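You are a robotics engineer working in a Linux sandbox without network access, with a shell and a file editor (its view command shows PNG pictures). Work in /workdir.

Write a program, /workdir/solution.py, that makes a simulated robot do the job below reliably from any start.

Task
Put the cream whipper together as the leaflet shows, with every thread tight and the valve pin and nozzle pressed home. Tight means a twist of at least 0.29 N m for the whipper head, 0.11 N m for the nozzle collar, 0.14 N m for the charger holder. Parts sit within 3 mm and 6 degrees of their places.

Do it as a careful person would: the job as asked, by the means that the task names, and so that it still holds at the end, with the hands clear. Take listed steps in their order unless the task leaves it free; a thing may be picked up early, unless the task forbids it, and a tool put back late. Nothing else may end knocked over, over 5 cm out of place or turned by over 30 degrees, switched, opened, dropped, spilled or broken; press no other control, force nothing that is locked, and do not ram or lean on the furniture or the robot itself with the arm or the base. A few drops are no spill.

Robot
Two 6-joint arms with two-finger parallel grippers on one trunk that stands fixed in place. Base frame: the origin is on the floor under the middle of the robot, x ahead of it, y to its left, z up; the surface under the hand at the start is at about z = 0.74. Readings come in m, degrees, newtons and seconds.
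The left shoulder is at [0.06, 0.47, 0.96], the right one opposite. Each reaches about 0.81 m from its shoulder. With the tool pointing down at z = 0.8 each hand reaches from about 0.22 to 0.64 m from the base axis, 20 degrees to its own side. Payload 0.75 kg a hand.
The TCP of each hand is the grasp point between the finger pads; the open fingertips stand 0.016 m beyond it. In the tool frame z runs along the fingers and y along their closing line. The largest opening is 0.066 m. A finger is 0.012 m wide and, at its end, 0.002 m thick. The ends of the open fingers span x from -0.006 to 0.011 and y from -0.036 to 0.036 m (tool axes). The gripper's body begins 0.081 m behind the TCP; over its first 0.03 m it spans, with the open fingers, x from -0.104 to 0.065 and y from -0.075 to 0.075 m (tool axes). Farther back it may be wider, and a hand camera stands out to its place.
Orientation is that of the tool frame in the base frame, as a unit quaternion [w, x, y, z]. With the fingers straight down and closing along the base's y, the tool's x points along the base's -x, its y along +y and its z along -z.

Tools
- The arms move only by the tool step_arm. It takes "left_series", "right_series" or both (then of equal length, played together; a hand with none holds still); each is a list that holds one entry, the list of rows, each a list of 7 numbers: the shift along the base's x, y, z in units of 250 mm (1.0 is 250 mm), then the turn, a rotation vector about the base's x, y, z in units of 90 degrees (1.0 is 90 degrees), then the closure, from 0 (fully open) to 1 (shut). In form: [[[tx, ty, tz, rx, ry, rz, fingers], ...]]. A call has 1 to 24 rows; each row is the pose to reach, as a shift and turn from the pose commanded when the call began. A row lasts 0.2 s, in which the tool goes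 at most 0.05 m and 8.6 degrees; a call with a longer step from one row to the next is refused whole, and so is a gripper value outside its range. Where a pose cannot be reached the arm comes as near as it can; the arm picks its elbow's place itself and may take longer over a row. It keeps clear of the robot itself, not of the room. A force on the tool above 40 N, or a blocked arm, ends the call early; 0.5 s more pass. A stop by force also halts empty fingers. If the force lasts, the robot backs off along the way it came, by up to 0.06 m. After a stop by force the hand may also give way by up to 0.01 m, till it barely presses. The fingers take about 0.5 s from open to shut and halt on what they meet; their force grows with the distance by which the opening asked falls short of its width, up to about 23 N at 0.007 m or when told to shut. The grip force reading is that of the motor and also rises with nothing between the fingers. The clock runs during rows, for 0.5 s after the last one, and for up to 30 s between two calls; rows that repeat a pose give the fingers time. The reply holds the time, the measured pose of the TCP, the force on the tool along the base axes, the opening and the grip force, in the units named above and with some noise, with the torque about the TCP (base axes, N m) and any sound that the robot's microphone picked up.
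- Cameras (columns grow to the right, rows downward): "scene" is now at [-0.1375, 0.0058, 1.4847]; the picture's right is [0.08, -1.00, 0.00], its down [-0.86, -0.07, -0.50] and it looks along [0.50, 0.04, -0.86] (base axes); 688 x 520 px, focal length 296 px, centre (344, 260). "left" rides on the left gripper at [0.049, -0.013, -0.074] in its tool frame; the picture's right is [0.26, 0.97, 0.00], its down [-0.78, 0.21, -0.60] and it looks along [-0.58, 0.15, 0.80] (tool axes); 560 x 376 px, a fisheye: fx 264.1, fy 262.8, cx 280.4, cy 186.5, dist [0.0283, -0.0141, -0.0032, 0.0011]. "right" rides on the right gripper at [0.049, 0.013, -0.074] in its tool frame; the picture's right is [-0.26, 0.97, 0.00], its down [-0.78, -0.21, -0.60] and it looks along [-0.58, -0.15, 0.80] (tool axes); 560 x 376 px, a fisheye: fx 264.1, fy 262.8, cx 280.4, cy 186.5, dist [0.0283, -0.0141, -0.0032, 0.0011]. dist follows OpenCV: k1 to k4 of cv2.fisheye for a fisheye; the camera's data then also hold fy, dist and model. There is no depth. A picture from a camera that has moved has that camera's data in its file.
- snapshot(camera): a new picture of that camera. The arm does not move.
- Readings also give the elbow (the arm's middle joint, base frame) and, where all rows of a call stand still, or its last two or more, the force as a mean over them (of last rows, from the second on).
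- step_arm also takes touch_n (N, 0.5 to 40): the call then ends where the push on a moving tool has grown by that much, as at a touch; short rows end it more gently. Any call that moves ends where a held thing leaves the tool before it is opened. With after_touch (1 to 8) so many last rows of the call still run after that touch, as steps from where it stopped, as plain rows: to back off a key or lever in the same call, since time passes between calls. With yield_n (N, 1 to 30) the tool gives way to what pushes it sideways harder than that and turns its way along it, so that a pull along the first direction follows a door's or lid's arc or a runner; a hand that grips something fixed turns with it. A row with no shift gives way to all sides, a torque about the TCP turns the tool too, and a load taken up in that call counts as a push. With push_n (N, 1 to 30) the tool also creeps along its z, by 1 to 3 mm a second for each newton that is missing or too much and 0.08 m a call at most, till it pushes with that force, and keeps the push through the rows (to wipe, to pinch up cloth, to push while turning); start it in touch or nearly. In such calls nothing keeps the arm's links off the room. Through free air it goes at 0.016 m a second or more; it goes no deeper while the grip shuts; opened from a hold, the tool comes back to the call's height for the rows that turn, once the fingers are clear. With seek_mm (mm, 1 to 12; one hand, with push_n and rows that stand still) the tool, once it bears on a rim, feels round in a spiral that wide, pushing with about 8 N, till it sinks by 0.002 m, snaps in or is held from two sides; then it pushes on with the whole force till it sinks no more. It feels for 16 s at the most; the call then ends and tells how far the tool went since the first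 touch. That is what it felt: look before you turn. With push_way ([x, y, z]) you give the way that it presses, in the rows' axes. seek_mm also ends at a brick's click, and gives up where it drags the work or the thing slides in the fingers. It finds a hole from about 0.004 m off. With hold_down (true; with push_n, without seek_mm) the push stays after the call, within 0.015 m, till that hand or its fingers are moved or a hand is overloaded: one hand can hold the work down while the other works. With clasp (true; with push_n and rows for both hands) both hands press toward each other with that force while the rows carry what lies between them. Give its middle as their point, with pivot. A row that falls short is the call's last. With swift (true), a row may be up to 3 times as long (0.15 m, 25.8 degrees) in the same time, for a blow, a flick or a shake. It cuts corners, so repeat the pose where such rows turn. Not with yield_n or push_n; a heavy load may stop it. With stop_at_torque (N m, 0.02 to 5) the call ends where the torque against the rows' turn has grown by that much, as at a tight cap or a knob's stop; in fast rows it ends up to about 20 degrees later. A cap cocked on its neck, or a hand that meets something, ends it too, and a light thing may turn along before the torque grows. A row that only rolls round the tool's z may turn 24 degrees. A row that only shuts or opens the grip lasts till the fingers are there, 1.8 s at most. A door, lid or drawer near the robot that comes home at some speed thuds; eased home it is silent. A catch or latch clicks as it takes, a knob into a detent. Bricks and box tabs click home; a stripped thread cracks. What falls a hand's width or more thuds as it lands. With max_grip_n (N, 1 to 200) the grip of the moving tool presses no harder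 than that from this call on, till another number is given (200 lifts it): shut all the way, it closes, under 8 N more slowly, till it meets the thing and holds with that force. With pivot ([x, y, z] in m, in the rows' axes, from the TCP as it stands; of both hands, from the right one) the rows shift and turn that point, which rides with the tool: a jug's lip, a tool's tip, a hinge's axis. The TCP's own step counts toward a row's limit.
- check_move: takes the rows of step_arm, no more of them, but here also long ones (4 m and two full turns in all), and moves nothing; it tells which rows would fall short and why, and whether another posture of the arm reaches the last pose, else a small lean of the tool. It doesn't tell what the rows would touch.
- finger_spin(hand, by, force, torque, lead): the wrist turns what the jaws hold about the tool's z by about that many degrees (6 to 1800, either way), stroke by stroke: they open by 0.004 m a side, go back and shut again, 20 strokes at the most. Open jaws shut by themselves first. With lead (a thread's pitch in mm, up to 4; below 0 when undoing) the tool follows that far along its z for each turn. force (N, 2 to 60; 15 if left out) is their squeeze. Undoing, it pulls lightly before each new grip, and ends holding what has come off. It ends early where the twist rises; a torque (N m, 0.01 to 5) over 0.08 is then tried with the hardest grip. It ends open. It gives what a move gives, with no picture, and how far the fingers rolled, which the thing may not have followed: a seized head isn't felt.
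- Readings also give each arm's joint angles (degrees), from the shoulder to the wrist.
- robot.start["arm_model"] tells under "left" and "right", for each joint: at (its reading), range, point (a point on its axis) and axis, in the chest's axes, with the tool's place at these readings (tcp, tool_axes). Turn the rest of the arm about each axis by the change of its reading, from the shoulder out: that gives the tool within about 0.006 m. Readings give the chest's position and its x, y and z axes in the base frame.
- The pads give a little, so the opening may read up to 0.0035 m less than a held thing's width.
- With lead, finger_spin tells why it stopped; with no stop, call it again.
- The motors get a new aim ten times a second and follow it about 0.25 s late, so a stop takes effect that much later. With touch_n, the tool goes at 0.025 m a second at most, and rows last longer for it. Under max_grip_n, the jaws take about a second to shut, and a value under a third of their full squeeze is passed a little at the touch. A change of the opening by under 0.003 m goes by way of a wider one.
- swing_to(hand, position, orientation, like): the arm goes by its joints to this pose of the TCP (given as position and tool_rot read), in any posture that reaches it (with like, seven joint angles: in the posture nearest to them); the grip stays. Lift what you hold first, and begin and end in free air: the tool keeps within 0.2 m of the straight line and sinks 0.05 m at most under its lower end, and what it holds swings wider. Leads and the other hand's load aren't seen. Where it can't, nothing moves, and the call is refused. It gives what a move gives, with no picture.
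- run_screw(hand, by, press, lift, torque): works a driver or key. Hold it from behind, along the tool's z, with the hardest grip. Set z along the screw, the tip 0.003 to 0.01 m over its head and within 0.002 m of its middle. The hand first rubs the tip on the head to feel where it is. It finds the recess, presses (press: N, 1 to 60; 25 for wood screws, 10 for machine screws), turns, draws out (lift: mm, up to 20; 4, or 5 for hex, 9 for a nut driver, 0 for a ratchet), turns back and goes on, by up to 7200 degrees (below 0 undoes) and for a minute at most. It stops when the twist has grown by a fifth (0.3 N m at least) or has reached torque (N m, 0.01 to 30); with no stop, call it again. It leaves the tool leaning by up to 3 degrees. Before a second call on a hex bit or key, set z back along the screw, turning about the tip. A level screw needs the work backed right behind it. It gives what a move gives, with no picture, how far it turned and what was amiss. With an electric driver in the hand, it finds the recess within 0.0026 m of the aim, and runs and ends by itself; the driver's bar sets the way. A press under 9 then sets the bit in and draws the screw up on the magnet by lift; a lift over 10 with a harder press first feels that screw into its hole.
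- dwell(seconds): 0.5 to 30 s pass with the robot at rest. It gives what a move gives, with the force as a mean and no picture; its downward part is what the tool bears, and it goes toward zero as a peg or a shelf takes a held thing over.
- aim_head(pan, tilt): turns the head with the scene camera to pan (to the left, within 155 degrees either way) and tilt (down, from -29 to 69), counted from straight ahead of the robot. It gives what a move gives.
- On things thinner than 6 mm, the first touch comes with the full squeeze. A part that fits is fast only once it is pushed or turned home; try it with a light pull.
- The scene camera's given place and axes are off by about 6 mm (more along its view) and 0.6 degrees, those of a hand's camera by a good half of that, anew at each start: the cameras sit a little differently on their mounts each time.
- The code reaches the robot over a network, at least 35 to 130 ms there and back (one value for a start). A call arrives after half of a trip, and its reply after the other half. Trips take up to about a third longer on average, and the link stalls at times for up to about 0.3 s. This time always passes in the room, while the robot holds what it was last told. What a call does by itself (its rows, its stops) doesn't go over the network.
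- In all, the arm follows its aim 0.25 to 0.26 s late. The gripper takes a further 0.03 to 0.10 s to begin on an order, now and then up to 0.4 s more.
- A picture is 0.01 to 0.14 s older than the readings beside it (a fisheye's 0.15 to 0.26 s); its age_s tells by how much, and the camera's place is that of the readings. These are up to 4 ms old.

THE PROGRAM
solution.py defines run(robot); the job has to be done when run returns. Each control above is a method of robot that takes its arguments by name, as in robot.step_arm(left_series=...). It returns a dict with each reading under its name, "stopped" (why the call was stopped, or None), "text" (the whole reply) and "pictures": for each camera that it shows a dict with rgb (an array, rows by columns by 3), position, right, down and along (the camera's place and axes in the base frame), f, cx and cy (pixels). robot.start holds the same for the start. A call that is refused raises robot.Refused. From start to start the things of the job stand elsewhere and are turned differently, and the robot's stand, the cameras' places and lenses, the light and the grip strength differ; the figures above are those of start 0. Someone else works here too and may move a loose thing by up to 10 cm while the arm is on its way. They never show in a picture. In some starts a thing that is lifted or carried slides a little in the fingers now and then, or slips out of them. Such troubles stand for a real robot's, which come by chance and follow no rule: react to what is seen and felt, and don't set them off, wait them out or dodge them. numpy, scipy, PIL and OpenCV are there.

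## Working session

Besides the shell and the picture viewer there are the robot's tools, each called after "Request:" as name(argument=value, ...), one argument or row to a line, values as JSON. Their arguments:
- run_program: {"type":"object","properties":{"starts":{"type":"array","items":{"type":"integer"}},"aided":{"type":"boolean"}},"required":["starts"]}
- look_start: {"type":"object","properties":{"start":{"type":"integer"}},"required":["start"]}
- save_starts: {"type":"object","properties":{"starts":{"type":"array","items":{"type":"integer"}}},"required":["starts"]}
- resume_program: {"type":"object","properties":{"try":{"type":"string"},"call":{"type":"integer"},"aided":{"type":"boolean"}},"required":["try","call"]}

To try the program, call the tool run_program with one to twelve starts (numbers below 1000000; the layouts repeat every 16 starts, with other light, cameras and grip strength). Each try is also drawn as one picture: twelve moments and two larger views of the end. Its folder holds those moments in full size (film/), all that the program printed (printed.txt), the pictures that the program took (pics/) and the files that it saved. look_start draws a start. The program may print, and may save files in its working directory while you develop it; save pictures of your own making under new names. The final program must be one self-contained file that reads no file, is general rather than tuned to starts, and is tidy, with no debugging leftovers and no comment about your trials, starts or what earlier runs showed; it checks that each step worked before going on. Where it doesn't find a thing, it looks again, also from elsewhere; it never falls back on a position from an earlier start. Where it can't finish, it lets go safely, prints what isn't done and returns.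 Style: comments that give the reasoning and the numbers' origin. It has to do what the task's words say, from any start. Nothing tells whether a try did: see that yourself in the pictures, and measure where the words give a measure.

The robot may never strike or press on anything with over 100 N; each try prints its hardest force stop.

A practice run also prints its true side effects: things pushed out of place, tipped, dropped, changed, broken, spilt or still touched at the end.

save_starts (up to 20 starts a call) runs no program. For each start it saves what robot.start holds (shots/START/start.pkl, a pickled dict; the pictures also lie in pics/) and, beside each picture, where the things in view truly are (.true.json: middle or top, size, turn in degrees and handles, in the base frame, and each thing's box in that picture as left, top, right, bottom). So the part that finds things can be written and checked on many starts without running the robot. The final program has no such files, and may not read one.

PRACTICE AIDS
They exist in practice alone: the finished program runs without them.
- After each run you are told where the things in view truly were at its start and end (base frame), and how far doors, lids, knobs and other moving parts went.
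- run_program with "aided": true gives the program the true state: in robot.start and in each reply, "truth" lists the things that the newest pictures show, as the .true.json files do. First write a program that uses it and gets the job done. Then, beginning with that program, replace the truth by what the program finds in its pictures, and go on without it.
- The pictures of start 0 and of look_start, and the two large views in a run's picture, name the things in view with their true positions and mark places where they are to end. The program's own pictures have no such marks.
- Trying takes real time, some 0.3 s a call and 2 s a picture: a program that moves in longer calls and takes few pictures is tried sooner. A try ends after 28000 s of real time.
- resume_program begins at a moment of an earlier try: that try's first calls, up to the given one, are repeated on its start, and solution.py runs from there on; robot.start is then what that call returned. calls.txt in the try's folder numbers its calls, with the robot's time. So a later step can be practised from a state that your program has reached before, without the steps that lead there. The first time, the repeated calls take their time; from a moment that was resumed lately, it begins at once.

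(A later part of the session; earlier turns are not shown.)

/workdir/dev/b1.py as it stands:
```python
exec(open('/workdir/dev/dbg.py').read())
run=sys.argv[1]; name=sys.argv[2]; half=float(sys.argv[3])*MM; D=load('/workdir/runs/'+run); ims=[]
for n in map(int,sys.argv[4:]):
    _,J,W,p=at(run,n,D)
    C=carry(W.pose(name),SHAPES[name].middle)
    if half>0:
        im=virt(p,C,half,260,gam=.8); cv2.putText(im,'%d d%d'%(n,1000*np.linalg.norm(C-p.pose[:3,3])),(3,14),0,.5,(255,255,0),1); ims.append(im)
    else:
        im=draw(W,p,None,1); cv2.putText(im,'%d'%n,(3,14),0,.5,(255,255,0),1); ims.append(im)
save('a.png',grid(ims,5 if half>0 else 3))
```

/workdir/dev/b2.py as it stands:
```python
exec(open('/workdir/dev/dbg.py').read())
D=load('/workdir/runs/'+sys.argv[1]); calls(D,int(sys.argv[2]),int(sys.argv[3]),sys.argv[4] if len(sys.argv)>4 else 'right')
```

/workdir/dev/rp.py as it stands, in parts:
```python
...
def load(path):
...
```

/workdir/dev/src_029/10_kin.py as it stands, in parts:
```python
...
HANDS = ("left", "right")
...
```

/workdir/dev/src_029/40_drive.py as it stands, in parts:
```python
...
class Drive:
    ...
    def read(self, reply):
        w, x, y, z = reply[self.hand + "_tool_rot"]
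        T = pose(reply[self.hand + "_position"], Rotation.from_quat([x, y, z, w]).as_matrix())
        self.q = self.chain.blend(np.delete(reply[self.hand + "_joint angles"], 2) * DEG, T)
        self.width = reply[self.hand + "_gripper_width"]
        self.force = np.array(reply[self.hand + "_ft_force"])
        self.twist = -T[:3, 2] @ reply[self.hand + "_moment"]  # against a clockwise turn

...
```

```bash
cd /workdir; ls runs | tail -14; cut -c1-220 runs/029_start63/notes.txt | head -150
```

```text
028_start58
028_start59
029_start60
029_start61
029_start62
029_start63
029_start64
029_start66
029_start69
029_start71
029_start72
029_start73
029_start74
029_start75
0 0s 0m survey
31 16s 2m   search bottle 1 0.45
31 17s 2m   search gasket 1 0.63
31 18s 2m   search collar 1 0.36
31 19s 2m   search nozzle 1 0.49
31 19s 2m   search pin 1 0.52
31 25s 2m   search head 1 0.5
31 30s 3m   search sieve 1 0.61
31 32s 3m   search holder 1 0.63
31 35s 3m   search collar 26 0.39
31 35s 3m    tray est[417 128 745] t0 true[410 130 749] t0 y-90
31 35s 3m    leaflet est[671 -33 867] t0 true[669 -41 873] t0 y-79
31 35s 3m    bottle est[ 440 -161  815] t0 true[ 434 -158  816] t0 y-14
31 35s 3m    gasket est[446 189 747] t0 true[438 190 748] t0 y-149
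31 35s 3m    sieve est[413 285 755] t0 true[407 287 756] t0 y12
31 35s 3m    head est[463  67 765] t0 y160 true[454  64 766] t0 y158
31 35s 3m    pin est[281 -38 750] t0 true[274 -37 751] t0 y-84
31 35s 3m    collar est[353  43 762] t0 true[347  44 763] t0 y-69
31 35s 3m    nozzle est[365 -47 754] t0 true[359 -47 755] t0 y52
31 35s 3m    holder est[571 249 782] t0 true[563 250 783] t0 y46
31 35s 3m ===== gasket
31 35s 3m relocate bottle
31 36s 3m take right bottle [30.  0.]
33 37s 4m   look r rig 1.00 noz 0.83 col 0.95 tra 1.00
33 37s 4m   choose True [0.92] bottle est[ 441 -160  814] t0 true[ 434 -158  816] t0 y-14
36 37s 4m   look r *bot 0.94 noz 0.90 col 0.98
43 37s 4m   taken w 47.4 miss [ 0.9 -1.  -0.8]
45 38s 4m   look r *bot 0.93 noz 0.95 col 0.98
45 38s 4m   lifted [  1.4  -0.7 156. ] axis [-0.    0.01 -1.  ]
47 39s 4m   look r *bot 0.90 noz 0.90 pin 0.89
50 39s 4m   lowered left 0.1 F [1.3 1.3 4.7]
55 39s 4m   look r rig 0.99 noz 0.94 col 1.00 pin 0.97
55 39s 4m   choose True [0.94] bottle est[ 374 -171  815] t0 true[ 368 -169  816] t0 y-13
56 39s 4m relocated True bottle est[ 374 -171  815] t0 true[ 368 -169  816] t0 y-13
56 39s 4m relocate gasket
56 41s 5m take left gasket [-30.   0.]
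58 42s 5m   look l lef 0.99 sie 0.98 tra 0.88
58 44s 5m   choose True [0.8  0.25 0.22] gasket est[443 188 747] t0 true[438 190 748] t0 y-149
61 45s 5m   look l lef 1.00 *gas 0.78 sie 0.99 tra 0.85
67 45s 5m   taken w 58.3 miss [-0.2 -0.2  0.9]
69 45s 5m   look l *gas 0.68 sie 0.99 tra 0.83
69 45s 5m   lifted [-0.5  0.2 18.2] axis [ 0.02  0.   -1.  ]
71 46s 5m   look l *gas 0.75 hea 0.73 col 1.00 noz 1.00 sie 0.90 tra 0.94
74 46s 5m   lowered left 0.1 F [-2.8  2.6  6.7]
79 47s 6m   look l lef 1.00 hea 0.75 col 0.99 noz 1.00 sie 0.89 tra 1.00
79 51s 6m   choose True [0.79 0.21 0.21] gasket est[392  81 747] t0 true[386  83 748] t0 y-119
80 51s 6m relocated True gasket est[392  81 747] t0 true[386  83 748] t0 y-119
80 51s 6m relocate gasket
80 52s 6m take right gasket [ 15. -30.]
82 53s 6m   look r rig 0.96 col 0.91 hea 0.71 tra 0.98 hol 0.91
82 53s 6m   choose True [0.8] gasket est[392  81 747] t0 true[386  83 748] t0 y-119
86 53s 6m   look r rig 0.99 *gas 0.92 hea 0.73 col 0.92 tra 0.94 hol 0.91
93 54s 6m   taken w 58.1 miss [ 0.5 -1.5 -0.2]
95 54s 6m   look r *gas 0.92 tra 0.85 hol 0.87
95 54s 6m   lifted [ 4.1  0.3 18.1] axis [-0.5   0.   -0.86]
98 58s 7m   look r *gas 0.85
100 58s 7m   lowered left -0.6 F [-5.3 -9.   3.2]
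105 58s 7m   look r rig 1.00 noz 1.00
105 58s 7m   choose True [0.89] gasket est[451 -82 743] t0 true[446 -81 744] t0 y149
106 58s 7m relocated True gasket est[451 -82 743] t0 true[446 -81 744] t0 y149
106 59s 7m take right gasket [105.   0.]
108 59s 7m   look r rig 1.00 noz 0.98 hol 1.00
108 59s 7m   choose True [0.81] gasket est[451 -83 743] t0 true[446 -81 744] t0 y149
111 60s 7m   look r rig 1.00 *gas 0.78 noz 0.90 hol 1.00
117 60s 7m   taken w 57.9 miss [-1.1  0.1 -1.3]
119 60s 7m   look r *gas 0.79 noz 0.96
119 60s 7m   lifted [-0.7  0.1 14.4] axis [-0.01 -0.01 -1.  ]
121 62s 8m   look r *gas 0.76 *bot 0.91 hea 0.83 pin 0.89 hol 0.89
123 62s 8m   look r *gas 0.81 *bot 0.94 hea 0.85 pin 0.77 hol 0.82
130 63s 8m   look r *gas 0.77 *bot 0.96 hea 0.78 pin 0.93 hol 0.93
130 63s 8m   passes True [-0.1 -0.1 -3.4] F [-0.4  0.4  2. ]
135 63s 8m   lowered left 0.4 F [-0.9 -1.8  7.2]
136 63s 8m   look r *gas 0.88 bot 0.90 hea 0.83 pin 0.83 hol 0.85
136 63s 8m   attach gasket [  0.2  -0.1 130.4] gasket est[ 374 -171  874] t0 true[ 369 -169  874] t0 y148
141 64s 8m   look r rig 1.00 *gas 0.85 bot 0.90 hea 0.87 pin 0.72 hol 0.90 tra 0.85
141 64s 8m DONE gasket h 130.4 gasket est[ 374 -172  873] t0 true[ 368 -169  874] t0 y148 | bottle est[ 374 -171  815] t0 true[ 368 -169  816] t0 y-13
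141 64s 8m ===== sieve
141 64s 8m relocate sieve
142 66s 8m take left sieve [-75. -15.]
144 67s 9m   look l lef 1.00 hea 0.88 bot 0.97 gas 0.95 tra 0.77 noz 0.81
144 67s 9m   choose True [0.93] sieve est[412 285 755] t0 true[407 287 756] t0 y12
147 67s 9m   look l *sie 0.99 hea 0.81 bot 0.93 gas 0.86 tra 0.91
150 67s 9m   taken w 45.7 miss [-0.3  0.5 -0.2]
152 68s 9m   look l *sie 0.99 hea 0.83 bot 0.83 gas 0.90 tra 0.71
152 68s 9m   lifted [ 6.5 -0.1 38.1] axis [-0.25  0.   -0.97]
155 79s 9m   look l *sie 0.97 gas 0.96 bot 0.81 pin 0.58 hea 0.71
163 79s 10m   lowered left 1.0 F [-0.8  2.9  7.2]
168 80s 10m   look l lef 0.99 gas 0.97 bot 0.76 hea 0.83 pin 0.10 noz 0.81
168 80s 10m   choose True [0.96] sieve est[316 -60 756] t0 true[309 -57 756] t0 y44
169 80s 10m relocated True sieve est[316 -60 756] t0 true[309 -57 756] t0 y44
169 81s 10m take right sieve [-45.   0.]
171 81s 10m   look r rig 0.99 pin 0.10 col 0.91 noz 0.98
171 82s 10m   choose True [0.96] sieve est[315 -59 755] t0 true[309 -57 756] t0 y44
174 82s 10m   look r *sie 0.96 pin 0.10 col 0.95 noz 0.97
180 82s 10m   taken w 45.3 miss [-0.5  0.4 -0.6]
182 83s 11m   look r *sie 0.97 pin 0.10 col 0.98 noz 0.88
182 83s 11m   lifted [-0.4  0.1 39.6] axis [ 0. -0. -1.]
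184 84s 11m   look r *sie 0.92 gas 0.86 *bot 0.91 hea 0.73
186 84s 11m   look r *sie 0.93 gas 0.82 *bot 0.89
194 85s 11m   look r gas 0.80 *sie 0.97 *bot 0.90
194 85s 11m   passes True [-1.  -0.9 -6.4] F [-4.2 -4.5 -0.3]
198 85s 11m   lowered left -0.0 F [1.9 2.4 0.2]
199 85s 11m   look r gas 0.86 *sie 0.97 bot 0.90
199 85s 11m   attach sieve [  1.1   0.4 128.1] sieve est[ 374 -171  883] t0 true[ 369 -169  885] t0 y30
204 86s 11m   look r rig 1.00 gas 0.84 *sie 0.96 bot 0.92
204 86s 11m DONE sieve h 127.9 sieve est[ 374 -172  883] t0 true[ 369 -169  884] t0 y30 | bottle est[ 373 -172  815] t0 true[ 368 -169  816] t0 y-13
204 86s 11m ===== head
204 86s 11m relocate head
204 86s 11m take right head [-105.  -30.]
206 87s 12m   look r rig 0.99 tra 0.94 hol 0.96
206 97s 12m   choose True [0.77 0.6  0.59] head est[461  65 765] t0 y157 true[454  64 766] t0 y158
209 98s 12m   look r rig 1.00 *hea 0.75 tra 1.00 hol 0.91
213 98s 12m   taken w 59.2 miss [ 0.2 -0.2 -0.4]
215 99s 13m   look r *hea 0.75 hol 0.93
215 99s 13m   lifted [11.1 -0.2 24.6] axis [-0.49  0.   -0.87]
217 103s 13m   look r *hea 0.70
221 103s 13m   lowered left -0.0 F [-5.2 -6.6  3.2]
226 103s 13m   look r rig 0.99 noz 1.00
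226 112s 13m   choose True [0.73 0.6  0.58] head est[452 -79 762] t0 y60 true[444 -75 762] t0 y59
227 112s 14m relocated True head est[452 -79 762] t0 y60 true[444 -75 762] t0 y59
227 112s 14m take right head [-60.   0.]
229 113s 14m   look r rig 1.00
229 122s 14m   choose True [0.75 0.67 0.66] head est[451 -80 762] t0 y59 true[444 -75 762] t0 y59
232 123s 14m   look r rig 1.00 *hea 0.76
241 123s 14m   taken w 59.2 miss [-0.2  0.8 -0.8]
243 123s 14m   look r *hea 0.75
243 123s 14m   lifted [ 0.1  0.  30. ] axis [ 0.  0. -1.]
246 125s 15m   look r *hea 0.74 gas 0.83 *bot 0.73 noz 0.91 col 0.95 pin 0.10 tra 0.96
251 125s 15m   look r *hea 0.71 gas 0.83 *bot 0.62 noz 0.89 col 0.98 pin 0.10
262 126s 15m   look r *hea 0.74 gas 0.65 *bot 0.69 noz 0.95 col 1.00 pin 0.10
262 126s 15m   passes True [ 0.4 -0.9 -4.5] F [-2.2 -2.4 -0.6]
266 126s 15m   lowered left 1.3 F [ 0.5  1.6 10. ]
267 127s 15m   look r *hea 0.71 gas 0.41 bot 0.75 noz 0.92 col 1.00 pin 0.10
267 127s 15m   attach head [  0.5   1.3 145.8] head est[ 374 -171  907] t0 y-90 true[ 372 -168  907] t1 y-91
273 127s 16m   stroke False -76:0.01 13:0.06 103:0.10 145:0.11 F [1.7 1.3 4.7] [ 373 -166  905] t0 y-43
275 127s 16m hold
282 128s 17m   look l lef 1.00 *bot 0.98 gas 0.82 hea 0.77
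285 129s 17m   look l lef 1.00 *bot 0.96 gas 0.94 hea 0.73
292 129s 18m   held w 64.4 [-0.5 -0.   4.2] bottle est[ 376 -172  814] t0 true[ 371 -168  816] t0 y-40
296 129s 18m take right head [-120.    0.]
300 130s 19m   look r rig 0.90 *hea 0.77 gas 0.50 bot 0.81 col 0.80 pin 0.10 tra 0.80
300 136s 19m   choose True [0.8  0.67 0.57] head est[ 376 -171  903] t0 y-43 true[ 373 -167  905] t0 y-44
303 137s 20m   look r rig 0.90 *hea 0.76 gas 0.43 bot 0.75 col 0.66 pin 0.10 tra 0.77
307 137s 20m   taken w 59.0 miss [0.6 0.2 0. ]
313 137s 22m   stroke False -62:0.08 27:0.06 117:0.02 144:0.08 F [2.3 2.  5. ] [ 369 -166  903] t0 y22
317 137s 22m take right head [135.   0.]
320 138s 23m   look r rig 0.97 *hea 0.83 gas 0.57 bot 0.86 noz 0.65 pin 0.10 hol 0.93 tra 0.88
320 142s 23m   choose True [0.82 0.76 0.64] head est[ 375 -171  902] t0 y20 true[ 369 -166  903] t0 y22
325 142s 23m   look r rig 0.91 *hea 0.83 gas 0.41 bot 0.86 noz 0.80 pin 0.10 hol 0.90 tra 0.92
328 142s 23m   taken w 59.4 miss [0.  0.5 0.3]
```

```bash
cd /workdir/dev; export OMP_NUM_THREADS=1 OPENBLAS_NUM_THREADS=1; python3 b1.py 029_start63 pin 0 155 168 171; python3 b2.py 029_start63 152 168 left; grep -n "pin" ../runs/029_start63/notes.txt | grep -v look | cut -c1-200; echo; grep -n "pin" ../runs/029_start73/notes.txt | cut -c1-200 | head -60
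```

```text
152 snap left
153 step_ 24 [308.1 -57.1 804.4] [ 67.63  48.54  64.31 -10.1   55.51  24.58] a-q [-45.09 -28.99  51.57  27.92 -17.93 -97.58] F [0.6, -1.4, 2.6] w 0.0457 
154 step_ 1 [308.  -57.  804.1] [ 67.64  48.57  64.32 -10.1   55.52  24.58] a-q [-0.19 -0.68  0.3   0.08 -0.52 -0.04] F [0.8, -0.6, 1.3] w 0.0457 
155 snap left
156 step_ 4 [309.2 -53.5 784.1] [67.21 49.78 66.1  -9.85 52.33 24.66] a-q [ 0.52 -1.64 -1.92 -0.36  3.03 -0.02] F [0.9, -2.9, 1.4] w 0.0457 
157 step_ 3 [309.7 -54.3 783.5] [ 67.31  49.99  65.85 -10.26  52.33  24.65] a-q [-0.1  -0.56 -0.1   0.4  -0.05  0.05] F [-2.1, 7.1, 0.4] w 0.0457 
158 step_ 3 [309.8 -56.  786.2] [ 67.32  49.9   65.48 -10.06  52.52  24.63] a-q [ 0.16 -0.37 -0.45 -0.15  0.01  0.03] F [0.5, -1.1, -4.7] w 0.0457 
159 step_ 3 [309.1 -55.7 785.3] [ 67.36  49.95  65.55 -10.01  52.54  24.77] a-q [ 0.13 -2.35 -0.66  0.04  0.09 -0.12] F [0.1, -0.8, 1.2] w 0.0457 
160 step_ 4 [308.6 -54.7 781. ] [67.35 50.37 65.55 -9.97 52.47 24.77] a-q [ 0.15 -0.86 -0.07  0.02  0.02 -0.  ] F [-0.8, 0.7, 2.2] w 0.0457 
161 step_ 4 [308.8 -55.2 779.7] [67.33 50.51 65.57 -9.94 52.14 24.78] a-q [ 0.21 -0.55 -0.01 -0.26 -0.22  0.22] F [-0.7, 1.7, 6.2] w 0.0457 
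162 step_ 3 [308.9 -55.2 779.7] [67.32 50.52 65.57 -9.94 52.13 24.77] a-q [ 0.22 -0.24  0.02 -0.3  -0.56  0.3 ] F [-0.2, 2.0, 6.5] w 0.0457 
163 step_ 3 [308.9 -55.3 779.7] [67.32 50.51 65.58 -9.94 52.08 24.78] a-q [ 0.21 -0.24  0.01 -0.3  -0.51  0.3 ] F [-0.8, 2.9, 7.2] w 0.0457 
164 step_ 5 [308.9 -55.9 779.3] [ 67.38  50.54  65.65 -10.09  51.81  24.99] a-q [ 0.16 -0.26 -0.06 -0.15 -0.23  0.09] F [1.9, -5.1, 1.1] w 0.0457 
165 step_ 3 [308.7 -55.3 779.4] [ 67.39  50.53  65.63 -10.13  52.04  25.  ] a-q [ 0.1  -0.9  -0.23 -0.18 -0.35  0.09] F [-2.4, 6.1, 0.6] w 0.0569 
166 step_ 7 [304.2 -50.8 811.8] [ 67.73  46.2   67.35 -10.12  54.65  25.06] a-q [-0.24  3.42 -1.96 -0.19 -2.96  0.02] F [4.6, -9.8, -3.8] w 0.0569 
167 step_ 3 [303.3 -49.2 811.9] [ 67.72  45.75  68.22 -10.09  54.12  25.2 ] a-q [ 0.1  -1.99 -0.54  0.08  0.37 -0.1 ] F [3.6, -10.1, -1.8] w 0.0658 
168 snap left
6:31 19s 2m   search pin 1 0.52
17:31 35s 3m    pin est[281 -38 750] t0 true[274 -37 751] t0 y-84
162:375 158s 30m ===== pin
163:375 159s 30m take right pin [0. 0.]
165:377 162s 30m   choose False [0.1 0.1 0.1] pin est[280 -39 749] t0 true[279  24 746] t90 y-2
166:377 162s 30m TROUBLE the pin is not where it was @ mount fetch take examine
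168:411 170s 32m   search pin 1 0.29
169:411 172s 32m   search pin 26 0.36
176:411 172s 32m    pin est[286  22 744] t89 true[279  24 746] t90 y-2
180:411 172s 32m ===== pin
181:411 172s 32m relocate pin
182:411 188s 32m take right pin [  0. -90.]
184:413 189s 32m   choose True [0.98] pin est[285  23 743] t94 true[279  24 746] t90 y-2
192:432 202s 33m   choose True [1.02] pin est[ 268 -242  743] t92 true[ 264 -241  746] t90 y-120
193:433 202s 34m relocated True pin est[ 268 -242  743] t92 true[ 264 -241  746] t90 y-120
194:433 202s 34m relocate pin
195:433 202s 34m take right pin [-180.   45.]
197:436 203s 34m   choose True [0.96] pin est[ 269 -245  744] t88 true[ 264 -241  746] t90 y-120
205:458 205s 34m   choose True [0.88] pin est[ 280 -260  749] t0 true[ 276 -256  751] t0 y-20
206:459 205s 34m relocated True pin est[ 280 -260  749] t0 true[ 276 -256  751] t0 y-20
207:459 205s 34m take right pin [-150.    0.]
209:461 206s 35m   choose True [0.9] pin est[ 280 -258  749] t0 true[ 276 -256  751] t0 y-20
220:486 210s 36m   attach pin [-15.5  -0.   40.5] pin est[ 383 -157  923] t0 true[ 376 -154  927] t4 y-17
224:495 211s 36m DONE pin h 36.5 pin est[ 382 -158  919] t0 true[ 375 -155  923] t4 y-17 | bottle est[ 373 -170  814] t0 true[ 365 -166  816] t0 y-48

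6:30 18s 2m   search pin 1 0.48
17:30 41s 3m    pin est[572 165 750] t0 true[564 167 751] t0 y99
24:32 43s 4m   look r rig 1.00 pin 0.99 tra 1.00
32:50 45s 5m   look r rig 0.99 pin 1.03 tra 0.96
37:53 47s 5m   look l lef 0.99 hea 0.81 tra 0.97 pin 1.00
39:56 48s 5m   look l lef 0.99 *gas 0.79 hea 0.77 tra 0.86 pin 1.03
41:61 49s 5m   look l *gas 0.76 hea 0.74 tra 0.86 pin 1.03
49:73 51s 6m   look r rig 1.00 hea 0.78 sie 0.73 tra 0.91 pin 0.89
51:76 52s 6m   look r rig 0.98 *gas 0.81 hea 0.81 sie 0.80 tra 0.84 pin 0.99
53:83 53s 6m   look r *gas 0.84 hea 0.69 sie 0.82 tra 0.90 pin 0.92
56:87 54s 6m   look r *gas 0.89 *bot 0.90 pin 0.95 tra 0.97
57:92 55s 6m   look r *gas 0.88 *bot 0.95 pin 0.89 tra 1.00
60:104 56s 7m   look r *gas 0.81 bot 0.65 pin 0.93 tra 0.84
62:109 56s 7m   look r rig 0.97 *gas 0.80 bot 0.84 pin 1.06 tra 0.95
79:138 63s 8m   look r rig 0.99 hol 1.00 noz 0.99 hea 0.76 tra 0.98 pin 0.96
81:141 64s 8m   look r *sie 0.95 hol 1.00 noz 0.97 hea 0.77 tra 0.98 pin 0.85
83:149 65s 9m   look r *sie 0.93 hol 1.00 noz 0.96 hea 0.83 tra 0.97 pin 0.92
92:168 68s 10m   look r rig 1.00 gas 0.79 *sie 0.94 bot 0.91 pin 0.99 tra 0.97
97:170 69s 10m   look r rig 1.00 tra 0.88 pin 0.93
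99:174 81s 11m   look r rig 1.00 *hea 0.76 tra 0.86 pin 1.07
103:185 85s 11m   look r *hea 0.55 gas 1.00 bot 0.85 sie 0.69 pin 0.55 tra 0.95
105:195 85s 11m   look r rig 0.97 gas 1.00 bot 0.88 sie 0.86 pin 0.58 tra 0.98
134:277 119s 21m   look r rig 0.90 *hea 0.75 gas 0.15 bot 0.80 hol 1.00 col 0.94 pin 1.06 tra 0.65
136:280 124s 21m   look r rig 0.89 *hea 0.76 gas 0.36 bot 0.84 hol 1.00 col 0.91 pin 0.98 tra 0.68
149:328 136s 29m ===== pin
150:328 136s 29m relocate pin
151:329 138s 29m take left pin [-30. -15.]
153:331 138s 29m   choose True [0.88] pin est[569 160 749] t0 true[564 167 751] t0 y99
154:334 139s 29m   look l *pin 0.90
156:341 139s 29m   look l *pin 0.95
158:343 140s 29m   look l *pin 1.01 bot 0.86 noz 1.00
161:352 141s 30m   choose True [0.92] pin est[278 -32 749] t0 true[276 -27 751] t0 y-6
162:353 141s 30m relocated True pin est[278 -32 749] t0 true[276 -27 751] t0 y-6
163:353 141s 30m take right pin [105.   0.]
165:355 144s 30m   choose False [0.1 0.1 0.1] pin est[278 -32 749] t0 true[280  34 746] t90 y-4
166:355 144s 30m TROUBLE the pin is not where it was @ mount fetch take examine
168:389 153s 31m   search pin 1 0.36
169:389 154s 32m   search pin 26 0.36
176:389 154s 32m    pin est[283  37 749] t0 true[280  34 746] t90 y-4
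180:389 154s 32m ===== pin
181:389 154s 32m take right pin [45.  0.]
183:391 157s 32m   choose True [0.98 0.84 0.75] pin est[282  29 744] t88 true[280  34 746] t90 y-4
184:391 157s 32m relocate pin
185:391 160s 32m take right pin [  0. -90.]
187:393 161s 32m   choose True [1.07] pin est[283  30 743] t92 true[280  34 746] t90 y-4
188:396 162s 32m   look r *pin 1.04 tra 1.00
190:405 162s 32m   look r *pin 1.00 tra 0.98
192:407 164s 32m   look r *pin 1.03 hol 1.00 noz 0.93 col 0.95 tra 0.89
195:414 164s 33m   choose True [1.05] pin est[358 -61 743] t92 true[356 -55 746] t90 y46
196:416 165s 33m relocated True pin est[358 -61 743] t92 true[356 -55 746] t90 y46
197:416 165s 33m relocate pin
198:416 169s 33m take right pin [  0. -90.]
200:419 171s 33m   choose True [1.05] pin est[358 -61 744] t94 true[356 -55 746] t90 y46
201:422 172s 33m   look r hol 1.00 *pin 1.04 tra 0.89
203:435 172s 33m   look r *pin 0.97 hol 1.00 col 0.98 tra 0.82
205:439 176s 34m   look r *pin 0.98
208:448 176s 34m   choose True [1.05] pin est[ 318 -230  742] t92 true[ 318 -224  746] t90 y-134
209:449 177s 34m relocated True pin est[ 318 -230  742] t92 true[ 318 -224  746] t90 y-134
210:449 177s 34m relocate pin
211:449 177s 34m take right pin [-180.   45.]
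```

View /workdir/pics/a.png

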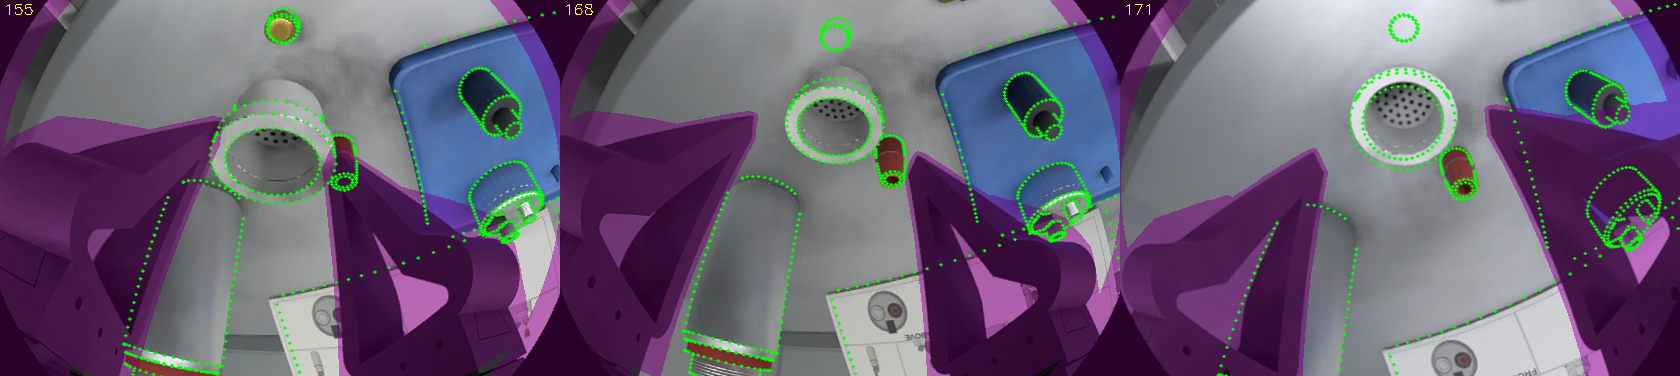

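```bash
cd /workdir; ls runs/029_start63; grep -h -B1 "TROUBLE the .* is not where it was @ .*examine" runs/02[5-9]_*/notes.txt | grep choose | cut -c1-160; grep -c "" runs/029_start63/calls.txt; cat > /tmp/mv.py <<'E'
exec(open('/workdir/dev/dbg.py').read())
import glob
for run in sorted(glob.glob('/workdir/runs/02[6-9]_*')):
    try: D=pickle.load(open(run+'/log.pkl','rb'))
    except Exception as e: continue
    last={}
    for k,e in enumerate(D['log']):
        for t in e['r'].get('truth',[]) or []:
            n=t['name']; c=np.array(t['centre'])
            if n in last:
                k0,c0,t0,y0=last[n]
                d=np.linalg.norm(c-c0)
                held=[]
                if d>.02 and c[2]<.83 and c0[2]<.83:
                    # was a hand near it?
                    near=min(np.linalg.norm(np.array(f['r'][h+'_position'])-c0)-.0 for f in D['log'][k0:k+1] for h in HANDS if h+'_position' in f['r']) if any('left_position' in f['r'] for f in D['log'][k0:k+1]) else 9
                    shut=any(f['closure'][h]>.99 for f in D['log'][k0:k+1] for h in HANDS)
                    if near>.03 and n!='whipper bottle' or (n=='whipper bottle' and near>.09): print(run[-11:],n,k0+1,k+1,(c0*1000).round(),((c-c0)*1000).round(),'tilt',t0,t['tilt'],'yaw',y0,t['yaw'],'near %.3f'%near,shut)
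            last[n]=(k,c,t['tilt'],t['yaw'])
E
cd dev; python3 /tmp/mv.py
```

```text
calls.txt
film
film.png
log.pkl
notes.txt
pics
pics.bin
printed.txt
solution.py
32 76s   choose False [0.3  0.3  0.28] gasket est[374 174 747] t0 true[415 155 748] t0 y96
96 92s   choose False [0.21 0.19 0.19] sieve est[382 -40 761] t0 true[437 -34 760] t0 y-160
322 157s   choose False [0.45 0.43 0.31] pin est[418 -51 755] t0 true[416 -48 755] t0 y-59
580 198s 37m   choose False [0.53 0.52 0.23] collar est[394  82 763] t0 true[386  87 763] t0 y-143
616 210s 38m   choose False [0.53 0.53 0.23] collar est[396  85 763] t0 true[386  87 763] t0 y-143
501 132s 38m   choose False [0.48 0.48 0.3 ] collar est[ 468 -120  759] t0 true[ 467 -121  760] t0 y-149
52 37s 4m   choose False [0.12 0.12 0.1 ] gasket est[295 282 748] t0 true[256 320 744] t0 y23
55 40s 4m   choose False [0.47 0.41 0.38] gasket est[523 264 744] t0 true[578 281 744] t0 y-134
448 138s 31m   choose False [0.5  0.47 0.15] collar est[429  69 763] t0 true[423  73 763] t0 y-17
375 121s 28m   choose False [0. 0. 0.] pin est[289  30 746] t92 true[324 -33 746] t90 y43
108 52s 6m   choose False [0.28 0.26 0.25] sieve est[416  12 761] t0 true[342 -28 760] t0 y-52
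377 162s 30m   choose False [0.1 0.1 0.1] pin est[280 -39 749] t0 true[279  24 746] t90 y-2
355 144s 30m   choose False [0.1 0.1 0.1] pin est[278 -32 749] t0 true[280  34 746] t90 y-4
833
028_start48 neck gasket 102 103 [316. 103. 796.] [145.  12. -21.] tilt 90 178 yaw -30.0 -153.0 near 0.148 True
028_start48 neck gasket 130 131 [462. 114. 777.] [-153. -126.  -13.] tilt 180 179 yaw -154.0 177.0 near 0.190 True
028_start48 neck sieve 206 207 [521. 288. 786.] [-217. -299.   -5.] tilt 0 0 yaw 78.0 34.0 near 0.362 True
028_start48 whipper head 319 320 [401. 250. 790.] [ -85. -263.   -8.] tilt 0 0 yaw -46.0 -75.0 near 0.270 True
028_start48 valve pin 500 501 [386.  17. 773.] [ -6. -41.  -2.] tilt 90 87 yaw 2.0 -90.0 near 0.045 True
028_start48 valve pin 523 524 [383. -22. 771.] [ 28. -30.   5.] tilt 90 15 yaw -78.0 -18.0 near 0.034 True
028_start48 nozzle collar 667 668 [386.  86. 790.] [ -63. -103.   -6.] tilt 0 0 yaw -144.0 140.0 near 0.120 True
028_start48 charger holder 869 870 [614. 210. 784.] [ 5.  0. 30.] tilt 1 1 yaw -116.0 -116.0 near 0.041 True
028_start48 charger holder 871 872 [619. 210. 815.] [-238. -237.  -10.] tilt 1 1 yaw -116.0 -151.0 near 0.329 True
028_start48 charger holder 897 898 [384. -23. 784.] [ 0.  0. 23.] tilt 1 1 yaw -151.0 -151.0 near 0.039 True
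028_start49 neck gasket 41 42 [368. 174. 772.] [ -88. -224.    0.] tilt 0 1 yaw 96.0 66.0 near 0.236 True
028_start49 neck sieve 102 103 [458. 219. 786.] [-185. -170.   -4.] tilt 0 0 yaw -56.0 -116.0 near 0.248 True
028_start49 neck sieve 126 127 [272.  52. 756.] [ 0. -2. 23.] tilt 1 1 yaw -116.0 -116.0 near 0.030 True
028_start49 whipper head 174 175 [441.  35. 783.] [  29. -143.    2.] tilt 1 1 yaw -134.0 -45.0 near 0.155 True
028_start49 nozzle collar 379 380 [541. 225. 784.] [-195. -197.   22.] tilt 1 0 yaw -18.0 -141.0 near 0.275 True
028_start49 charger holder 574 575 [281. 103. 784.] [ 0. -1. 25.] tilt 0 0 yaw 51.0 50.0 near 0.040 True
028_start49 charger holder 576 577 [281. 102. 809.] [-16. -59.  -5.] tilt 0 0 yaw 50.0 50.0 near 0.078 True
028_start49 charger holder 602 603 [265.  42. 784.] [ 0.  0. 26.] tilt 0 0 yaw 50.0 50.0 near 0.041 True
028_start50 whipper bottle 41 42 [ 253. -194.  773.] [-358. -244. -738.] tilt 91 90 yaw 28.0 44.0 near 0.250 True
028_start50 whipper bottle 42 43 [-105. -438.   35.] [-364. -331.   -2.] tilt 90 90 yaw 44.0 -116.0 near 1.105 True
028_start51 neck sieve 78 79 [361. 100. 786.] [  30. -142.   -2.] tilt 0 1 yaw -112.0 -143.0 near 0.152 True
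028_start51 valve pin 271 272 [586.  55. 774.] [-175. -103.    6.] tilt 0 0 yaw -45.0 -60.0 near 0.209 True
028_start51 nozzle collar 326 327 [520. 209. 785.] [-252. -217.   -2.] tilt 0 0 yaw -7.0 -127.0 near 0.335 True
028_start51 piping nozzle 464 465 [435.  89. 784.] [ -61. -128.    2.] tilt 3 1 yaw 126.0 169.0 near 0.146 True
028_start51 charger holder 533 534 [308. 177. 784.] [ 1.  0. 25.] tilt 0 0 yaw 144.0 144.0 near 0.038 True
028_start51 charger holder 535 536 [309. 177. 809.] [ -38. -137.   -3.] tilt 0 0 yaw 144.0 -154.0 near 0.146 True
028_start51 charger holder 560 561 [274.  45. 783.] [-1. -1. 23.] tilt 0 0 yaw -156.0 -156.0 near 0.039 True
028_start52 neck gasket 63 64 [357. 181. 774.] [  21. -121.   -5.] tilt 1 1 yaw 170.0 155.0 near 0.121 True
028_start52 valve pin 305 306 [309.  18. 775.] [-46. -30.  -1.] tilt 2 47 yaw -54.0 -65.0 near 0.056 True
028_start52 nozzle collar 391 392 [432. 318. 784.] [-167. -329.   34.] tilt 0 0 yaw 149.0 14.0 near 0.366 True
028_start52 piping nozzle 542 543 [428. 196. 786.] [-157. -217.   -7.] tilt 1 1 yaw -177.0 -145.0 near 0.263 True
028_start52 charger holder 601 602 [ 459. -126.  784.] [-1. -1. 23.] tilt 0 1 yaw 147.0 147.0 near 0.035 True
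028_start53 neck gasket 62 63 [371. 209. 774.] [  -3. -157.   -3.] tilt 1 1 yaw -90.0 0.0 near 0.154 True
028_start53 neck sieve 116 117 [294. 310. 780.] [ -22. -217.    0.] tilt 0 1 yaw -98.0 -99.0 near 0.216 True
028_start53 whipper head 169 170 [444.  77. 790.] [ -33. -153.   -2.] tilt 0 1 yaw 16.0 31.0 near 0.159 True
028_start53 valve pin 339 340 [ 450. -180.  775.] [-29. -14.  47.] tilt 1 78 yaw 107.0 -162.0 near 0.056 True
028_start53 valve pin 369 370 [ 401. -202.  772.] [14. 12. 26.] tilt 90 32 yaw -118.0 83.0 near 0.038 True
028_start54 neck gasket 41 42 [440. 277. 773.] [-128. -276.   -9.] tilt 0 1 yaw 146.0 116.0 near 0.310 True
028_start54 neck sieve 108 109 [629. 252. 788.] [-314. -243.   -4.] tilt 1 0 yaw -177.0 109.0 near 0.398 True
028_start54 nozzle collar 490 491 [544. -61. 787.] [-46. -54.  11.] tilt 0 33 yaw 75.0 -55.0 near 0.076 True
028_start54 piping nozzle 663 664 [499. 177. 784.] [-173. -167.    1.] tilt 0 0 yaw 38.0 8.0 near 0.244 True
028_start54 charger holder 730 731 [433. 364. 784.] [ 0.  0. 23.] tilt 0 0 yaw -95.0 -95.0 near 0.035 True
028_start54 charger holder 732 733 [433. 364. 807.] [-140. -335.    1.] tilt 0 0 yaw -95.0 -140.0 near 0.370 True
028_start54 charger holder 756 757 [294.  29. 784.] [ 0.  1. 28.] tilt 1 1 yaw -141.0 -141.0 near 0.040 True
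028_start55 neck gasket 50 51 [290. 281. 744.] [-34.  39.   0.] tilt 0 0 yaw 24.0 23.0 near 0.042 False
028_start55 neck gasket 102 103 [255. 321. 770.] [ 123. -287.   45.] tilt 0 86 yaw 23.0 -40.0 near 0.305 True
028_start55 neck gasket 125 126 [381.   8. 802.] [-56.   0.  -6.] tilt 89 89 yaw -179.0 -162.0 near 0.056 True
028_start55 neck sieve 206 207 [310. 119. 788.] [  21. -112.   -5.] tilt 1 0 yaw 172.0 -173.0 near 0.123 True
028_start55 piping nozzle 467 468 [364. -69. 781.] [ 59. -47.   1.] tilt 0 1 yaw -19.0 -20.0 near 0.079 True
028_start55 piping nozzle 490 491 [ 424. -109.  785.] [  8. -34.  -3.] tilt 1 1 yaw -21.0 -21.0 near 0.039 True
028_start56 neck gasket 53 54 [517. 265. 744.] [61. 16.  0.] tilt 0 0 yaw -133.0 -134.0 near 0.041 False
028_start56 neck sieve 186 187 [342. 267. 781.] [ -23. -255.    0.] tilt 0 0 yaw 106.0 89.0 near 0.257 True
028_start56 valve pin 527 528 [ 416. -107.  771.] [39.  0.  2.] tilt 90 90 yaw -134.0 -120.0 near 0.037 True
028_start56 valve pin 692 693 [317. -36. 772.] [-8. 28.  4.] tilt 90 26 yaw -119.0 144.0 near 0.030 True
028_start56 valve pin 783 784 [310. -69. 772.] [-2. 33.  4.] tilt 88 27 yaw -106.0 78.0 near 0.036 True
028_start57 neck gasket 66 67 [371. 208. 775.] [ -87. -243.   -6.] tilt 0 0 yaw -90.0 -165.0 near 0.255 True
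028_start57 neck sieve 124 125 [547. 302. 782.] [-270. -336.    1.] tilt 0 1 yaw 174.0 160.0 near 0.428 True
028_start57 whipper head 182 183 [455.  72. 789.] [  32. -313.    0.] tilt 0 1 yaw -169.0 -150.0 near 0.324 True
028_start57 valve pin 345 346 [564. 167. 777.] [-242. -173.   44.] tilt 0 7 yaw 99.0 -26.0 near 0.302 True
028_start57 charger holder 621 622 [ 312. -137.  784.] [ 0. -1. 22.] tilt 1 1 yaw 104.0 104.0 near 0.041 True
028_start58 neck gasket 66 67 [507. 248. 775.] [-182. -275.  -10.] tilt 1 1 yaw 83.0 22.0 near 0.326 True
028_start58 neck sieve 122 123 [307. 320. 779.] [  15. -328.    1.] tilt 0 1 yaw 36.0 5.0 near 0.327 True
028_start58 neck sieve 145 146 [323.  -7. 756.] [ 2.  0. 26.] tilt 1 1 yaw 5.0 5.0 near 0.031 True
028_start58 whipper head 189 190 [488. 105. 789.] [-138. -131.   -5.] tilt 0 0 yaw -90.0 -75.0 near 0.188 True
028_start58 valve pin 355 356 [588. 188. 776.] [-214. -204.   -1.] tilt 0 1 yaw 114.0 83.0 near 0.292 True
028_start58 nozzle collar 498 499 [423.  71. 788.] [-65. -88.  -4.] tilt 0 0 yaw -18.0 -108.0 near 0.115 True
028_start58 piping nozzle 648 649 [626. 192. 780.] [-247. -209.    0.] tilt 0 0 yaw -137.0 177.0 near 0.320 True
028_start58 charger holder 724 725 [541.   3. 784.] [-1.  0. 24.] tilt 1 1 yaw 57.0 57.0 near 0.042 True
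028_start58 charger holder 726 727 [540.   3. 808.] [-169.  -21.   -1.] tilt 1 0 yaw 57.0 45.0 near 0.177 True
028_start58 charger holder 748 749 [373. -17. 783.] [-1.  0. 22.] tilt 0 0 yaw 45.0 45.0 near 0.043 True
028_start59 neck gasket 71 72 [536. 314. 769.] [-229. -315.    3.] tilt 0 1 yaw 143.0 98.0 near 0.384 True
028_start59 charger holder 164 165 [350. -56. 784.] [-1. -1. 23.] tilt 0 0 yaw 16.0 16.0 near 0.038 True
028_start59 charger holder 166 167 [349. -57. 807.] [ 118. -135.    2.] tilt 0 0 yaw 16.0 -4.0 near 0.187 True
028_start59 whipper head 188 189 [496. 124. 791.] [-193. -176.   -3.] tilt 0 1 yaw -172.0 179.0 near 0.253 True
028_start59 valve pin 361 362 [338. 224. 772.] [ -54. -193.    1.] tilt 90 82 yaw -90.0 -8.0 near 0.200 True
028_start59 valve pin 373 374 [283.  29. 746.] [ 40. -60.   0.] tilt 90 90 yaw 44.0 43.0 near 0.047 False
028_start59 valve pin 420 421 [325. -32. 773.] [-32. -18.  -2.] tilt 90 87 yaw 43.0 75.0 near 0.035 True
028_start59 piping nozzle 636 637 [303. 297. 779.] [ -16. -268.    4.] tilt 1 1 yaw -66.0 -96.0 near 0.264 True
028_start59 charger holder 693 694 [ 466. -188.  784.] [ 0.  0. 25.] tilt 0 0 yaw -4.0 -4.0 near 0.038 True
029_start60 neck gasket 65 66 [361. 114. 774.] [ -35. -112.    0.] tilt 0 1 yaw 76.0 30.0 near 0.123 True
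029_start60 neck sieve 106 107 [411.  15. 760.] [-69. -43.   0.] tilt 0 0 yaw -52.0 -52.0 near 0.059 False
029_start60 whipper head 185 186 [530.  96. 787.] [-184.  -95.    5.] tilt 1 0 yaw -78.0 -105.0 near 0.199 True
029_start61 neck gasket 40 41 [264. 328. 769.] [  79. -259.    5.] tilt 0 1 yaw 163.0 148.0 near 0.269 True
029_start61 neck sieve 97 98 [510. 312. 781.] [-168. -242.    4.] tilt 0 0 yaw 15.0 -15.0 near 0.293 True
029_start61 whipper head 147 148 [334. 210. 789.] [  12. -141.    1.] tilt 0 1 yaw 82.0 74.0 near 0.140 True
029_start61 valve pin 331 332 [431. 152. 781.] [-106. -104.    0.] tilt 2 2 yaw 32.0 2.0 near 0.147 True
029_start62 neck gasket 67 68 [401. 261. 775.] [-106. -274.   -7.] tilt 1 0 yaw -165.0 165.0 near 0.306 True
029_start62 neck sieve 127 128 [299. 359. 780.] [  -7. -360.    0.] tilt 0 0 yaw 115.0 71.0 near 0.371 True
029_start62 whipper head 185 186 [412. 101. 788.] [ -77. -132.    0.] tilt 0 0 yaw -173.0 -121.0 near 0.152 True
029_start62 nozzle collar 385 386 [341.  83. 788.] [-50. -94.  -3.] tilt 0 0 yaw 159.0 156.0 near 0.108 True
029_start62 charger holder 556 557 [624. 210. 784.] [ 2. -1. 26.] tilt 0 0 yaw 43.0 43.0 near 0.039 True
029_start62 charger holder 558 559 [626. 209. 810.] [-229. -270.   -3.] tilt 0 0 yaw 43.0 13.0 near 0.365 True
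029_start62 charger holder 584 585 [402. -62. 784.] [-2. -1. 25.] tilt 0 0 yaw 12.0 12.0 near 0.040 True
029_start63 neck gasket 69 70 [438. 190. 775.] [ -54. -108.   -3.] tilt 0 1 yaw -149.0 -119.0 near 0.119 True
029_start63 neck gasket 95 96 [386.  86. 779.] [  58. -163.   -8.] tilt 1 1 yaw -120.0 149.0 near 0.168 True
029_start63 neck sieve 152 153 [407. 286. 781.] [ -99. -344.    0.] tilt 0 1 yaw 11.0 44.0 near 0.358 True
029_start63 valve pin 166 167 [274. -37. 751.] [ 5. 61. -5.] tilt 0 90 yaw -84.0 -2.0 near 0.069 False
029_start63 whipper head 215 216 [452.  62. 784.] [ -10. -137.    5.] tilt 1 0 yaw 158.0 59.0 near 0.139 True
029_start63 valve pin 447 448 [ 264. -240.  771.] [  1. -57.  11.] tilt 90 30 yaw -124.0 8.0 near 0.069 True
029_start63 nozzle collar 508 509 [347.  45. 792.] [-74. -74.  -7.] tilt 0 0 yaw -69.0 51.0 near 0.104 True
029_start63 charger holder 688 689 [563. 250. 784.] [ 1.  0. 24.] tilt 0 0 yaw 46.0 46.0 near 0.037 True
029_start63 charger holder 690 691 [565. 250. 808.] [-295. -275.   -1.] tilt 1 0 yaw 46.0 2.0 near 0.402 True
029_start63 charger holder 710 711 [272. -31. 784.] [ 0. -1. 22.] tilt 1 0 yaw 2.0 2.0 near 0.039 True
029_start64 neck gasket 71 72 [421. 406. 772.] [ -68. -412.   35.] tilt 1 0 yaw 1.0 -68.0 near 0.413 True
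029_start64 neck sieve 141 142 [523. 283. 787.] [-199. -316.  -15.] tilt 1 1 yaw 78.0 2.0 near 0.367 True
029_start64 whipper head 214 215 [408. 238. 788.] [ -85. -279.   -4.] tilt 0 0 yaw -89.0 -150.0 near 0.285 True
029_start64 valve pin 406 407 [385.  15. 769.] [ -1. -39.   2.] tilt 90 89 yaw 4.0 -109.0 near 0.040 True
029_start64 nozzle collar 500 501 [387.  88. 788.] [ -73. -122.   -1.] tilt 0 0 yaw -144.0 122.0 near 0.140 True
029_start64 piping nozzle 655 656 [480. -49. 779.] [-156.    3.    3.] tilt 1 1 yaw 19.0 -8.0 near 0.160 True
029_start64 charger holder 726 727 [613. 210. 784.] [ 1. -2. 28.] tilt 0 1 yaw -116.0 -116.0 near 0.036 True
029_start64 charger holder 728 729 [614. 208. 812.] [-247. -222.   -8.] tilt 1 1 yaw -116.0 -155.0 near 0.325 True
029_start64 charger holder 748 749 [371. -16. 783.] [ 1.  1. 28.] tilt 0 0 yaw -149.0 -149.0 near 0.038 True
029_start66 neck sieve 117 118 [519. 107. 784.] [-103. -155.   -1.] tilt 0 1 yaw -111.0 -117.0 near 0.188 True
029_start66 nozzle collar 352 353 [299.  78. 784.] [ 22. -65.  -1.] tilt 0 0 yaw 152.0 123.0 near 0.072 True
029_start66 charger holder 547 548 [ 439. -166.  784.] [-1. -1. 23.] tilt 0 0 yaw -174.0 -174.0 near 0.039 True
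029_start69 neck gasket 64 65 [372. 209. 775.] [  -4. -154.   -5.] tilt 0 0 yaw -90.0 -60.0 near 0.152 True
029_start69 whipper bottle 113 114 [287. -46. 816.] [-23. -54. -14.] tilt 1 63 yaw -165.0 174.0 near 0.106 True
029_start69 whipper bottle 114 115 [ 264. -100.  802.] [-12. -20. -21.] tilt 63 84 yaw 174.0 155.0 near 0.133 True
029_start69 neck gasket 175 176 [404. -82. 772.] [ 29. -23.  -5.] tilt 1 1 yaw 38.0 37.0 near 0.035 True
029_start69 nozzle collar 198 199 [ 346. -149.  785.] [ 22. -26.  -1.] tilt 0 0 yaw 161.0 161.0 near 0.032 True
029_start71 neck gasket 64 65 [293. 280. 772.] [  30. -272.    0.] tilt 0 0 yaw 25.0 9.0 near 0.275 True
029_start71 neck sieve 131 132 [308. 119. 792.] [  14. -113.   -5.] tilt 1 0 yaw 172.0 157.0 near 0.122 True
029_start71 nozzle collar 394 395 [504. 144. 785.] [-173. -134.    4.] tilt 0 0 yaw -129.0 -157.0 near 0.221 True
029_start71 charger holder 572 573 [379. 273. 784.] [ 1. -1. 21.] tilt 0 0 yaw -11.0 -11.0 near 0.036 True
029_start71 charger holder 574 575 [380. 272. 805.] [ -60. -262.    5.] tilt 0 0 yaw -11.0 -41.0 near 0.274 True
029_start71 charger holder 604 605 [322.   7. 788.] [ 2.  3. 24.] tilt 1 1 yaw -42.0 -42.0 near 0.036 True
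029_start72 neck gasket 63 64 [518. 265. 770.] [-198. -291.   -4.] tilt 0 3 yaw -133.0 -131.0 near 0.350 True
029_start72 neck sieve 118 119 [344. 265. 782.] [ -30. -241.   -4.] tilt 0 0 yaw 106.0 76.0 near 0.243 True
029_start72 whipper head 178 179 [514.  -8. 790.] [ -74. -122.   -3.] tilt 0 1 yaw -64.0 -165.0 near 0.140 True
029_start72 charger holder 522 523 [ 519. -107.  784.] [ 0.  1. 23.] tilt 1 1 yaw 166.0 166.0 near 0.038 True
029_start72 charger holder 524 525 [ 519. -106.  807.] [-47. -40.   1.] tilt 1 0 yaw 166.0 171.0 near 0.074 True
029_start72 charger holder 550 551 [ 472. -146.  784.] [ 1.  0. 25.] tilt 1 1 yaw 171.0 171.0 near 0.038 True
029_start73 neck gasket 61 62 [371. 209. 776.] [   3. -156.   -3.] tilt 0 0 yaw -90.0 -75.0 near 0.155 True
029_start73 neck sieve 125 126 [547. 300. 784.] [-257. -335.   -2.] tilt 0 0 yaw 174.0 114.0 near 0.420 True
029_start73 neck sieve 147 148 [291. -36. 756.] [-1.  1. 25.] tilt 0 0 yaw 115.0 115.0 near 0.032 True
029_start73 valve pin 341 342 [564. 166. 777.] [-289. -189.   -3.] tilt 0 1 yaw 99.0 -6.0 near 0.340 True
029_start73 valve pin 353 354 [276. -27. 751.] [ 4. 61. -5.] tilt 0 90 yaw -6.0 -4.0 near 0.055 False
029_start73 valve pin 405 406 [281.  35. 770.] [ 74. -88.   4.] tilt 90 88 yaw -4.0 46.0 near 0.107 True
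029_start73 valve pin 461 462 [ 318. -224.  746.] [ 2.  0. 25.] tilt 90 90 yaw -134.0 -133.0 near 0.037 True
029_start73 valve pin 463 464 [ 320. -224.  771.] [-16. -15.   4.] tilt 90 30 yaw -133.0 92.0 near 0.036 True
029_start73 charger holder 676 677 [ 311. -137.  784.] [ 1.  0. 21.] tilt 0 1 yaw 103.0 107.0 near 0.043 True
029_start74 neck gasket 66 67 [507. 248. 777.] [-178. -279.   -7.] tilt 1 0 yaw 83.0 23.0 near 0.328 True
029_start74 neck sieve 121 122 [312. 321. 782.] [  -4. -296.   -3.] tilt 0 0 yaw 35.0 4.0 near 0.294 True
029_start74 neck sieve 146 147 [306.  21. 756.] [ 1.  2. 28.] tilt 0 0 yaw 4.0 4.0 near 0.032 True
029_start74 whipper head 182 183 [486. 108. 788.] [-134. -135.   -4.] tilt 0 0 yaw -90.0 -75.0 near 0.188 True
029_start74 valve pin 356 357 [587. 187. 780.] [-211. -204.   -5.] tilt 1 1 yaw 114.0 83.0 near 0.290 True
029_start74 nozzle collar 412 413 [423.  73. 787.] [-62. -93.  -1.] tilt 0 0 yaw -17.0 -63.0 near 0.120 True
029_start74 piping nozzle 558 559 [623. 192. 774.] [-251. -209.    3.] tilt 1 1 yaw -132.0 -177.0 near 0.324 True
029_start74 charger holder 626 627 [540.   4. 784.] [ 0.  0. 25.] tilt 1 1 yaw 58.0 58.0 near 0.038 True
029_start74 charger holder 628 629 [540.   4. 809.] [-168.  -25.   -6.] tilt 1 1 yaw 58.0 37.0 near 0.177 True
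029_start74 charger holder 650 651 [374. -19. 784.] [ 0.  1. 27.] tilt 0 0 yaw 37.0 38.0 near 0.043 True
029_start75 neck gasket 71 72 [539. 312. 771.] [-216. -316.    0.] tilt 0 0 yaw 143.0 122.0 near 0.377 True
029_start75 charger holder 161 162 [350. -56. 784.] [ 0.  0. 22.] tilt 0 1 yaw 18.0 18.0 near 0.037 True
029_start75 charger holder 163 164 [350. -56. 806.] [ 111. -134.   -3.] tilt 1 0 yaw 18.0 -1.0 near 0.182 True
029_start75 whipper head 187 188 [497. 123. 791.] [-175. -157.   -1.] tilt 0 0 yaw -172.0 -166.0 near 0.228 True
029_start75 whipper head 211 212 [323. -33. 786.] [  73. -659. -672.] tilt 0 125 yaw -172.0 2.0 near 0.183 True
029_start75 whipper head 212 213 [ 396. -692.  114.] [-113.  131.  -92.] tilt 125 0 yaw 2.0 85.0 near 1.021 True
```

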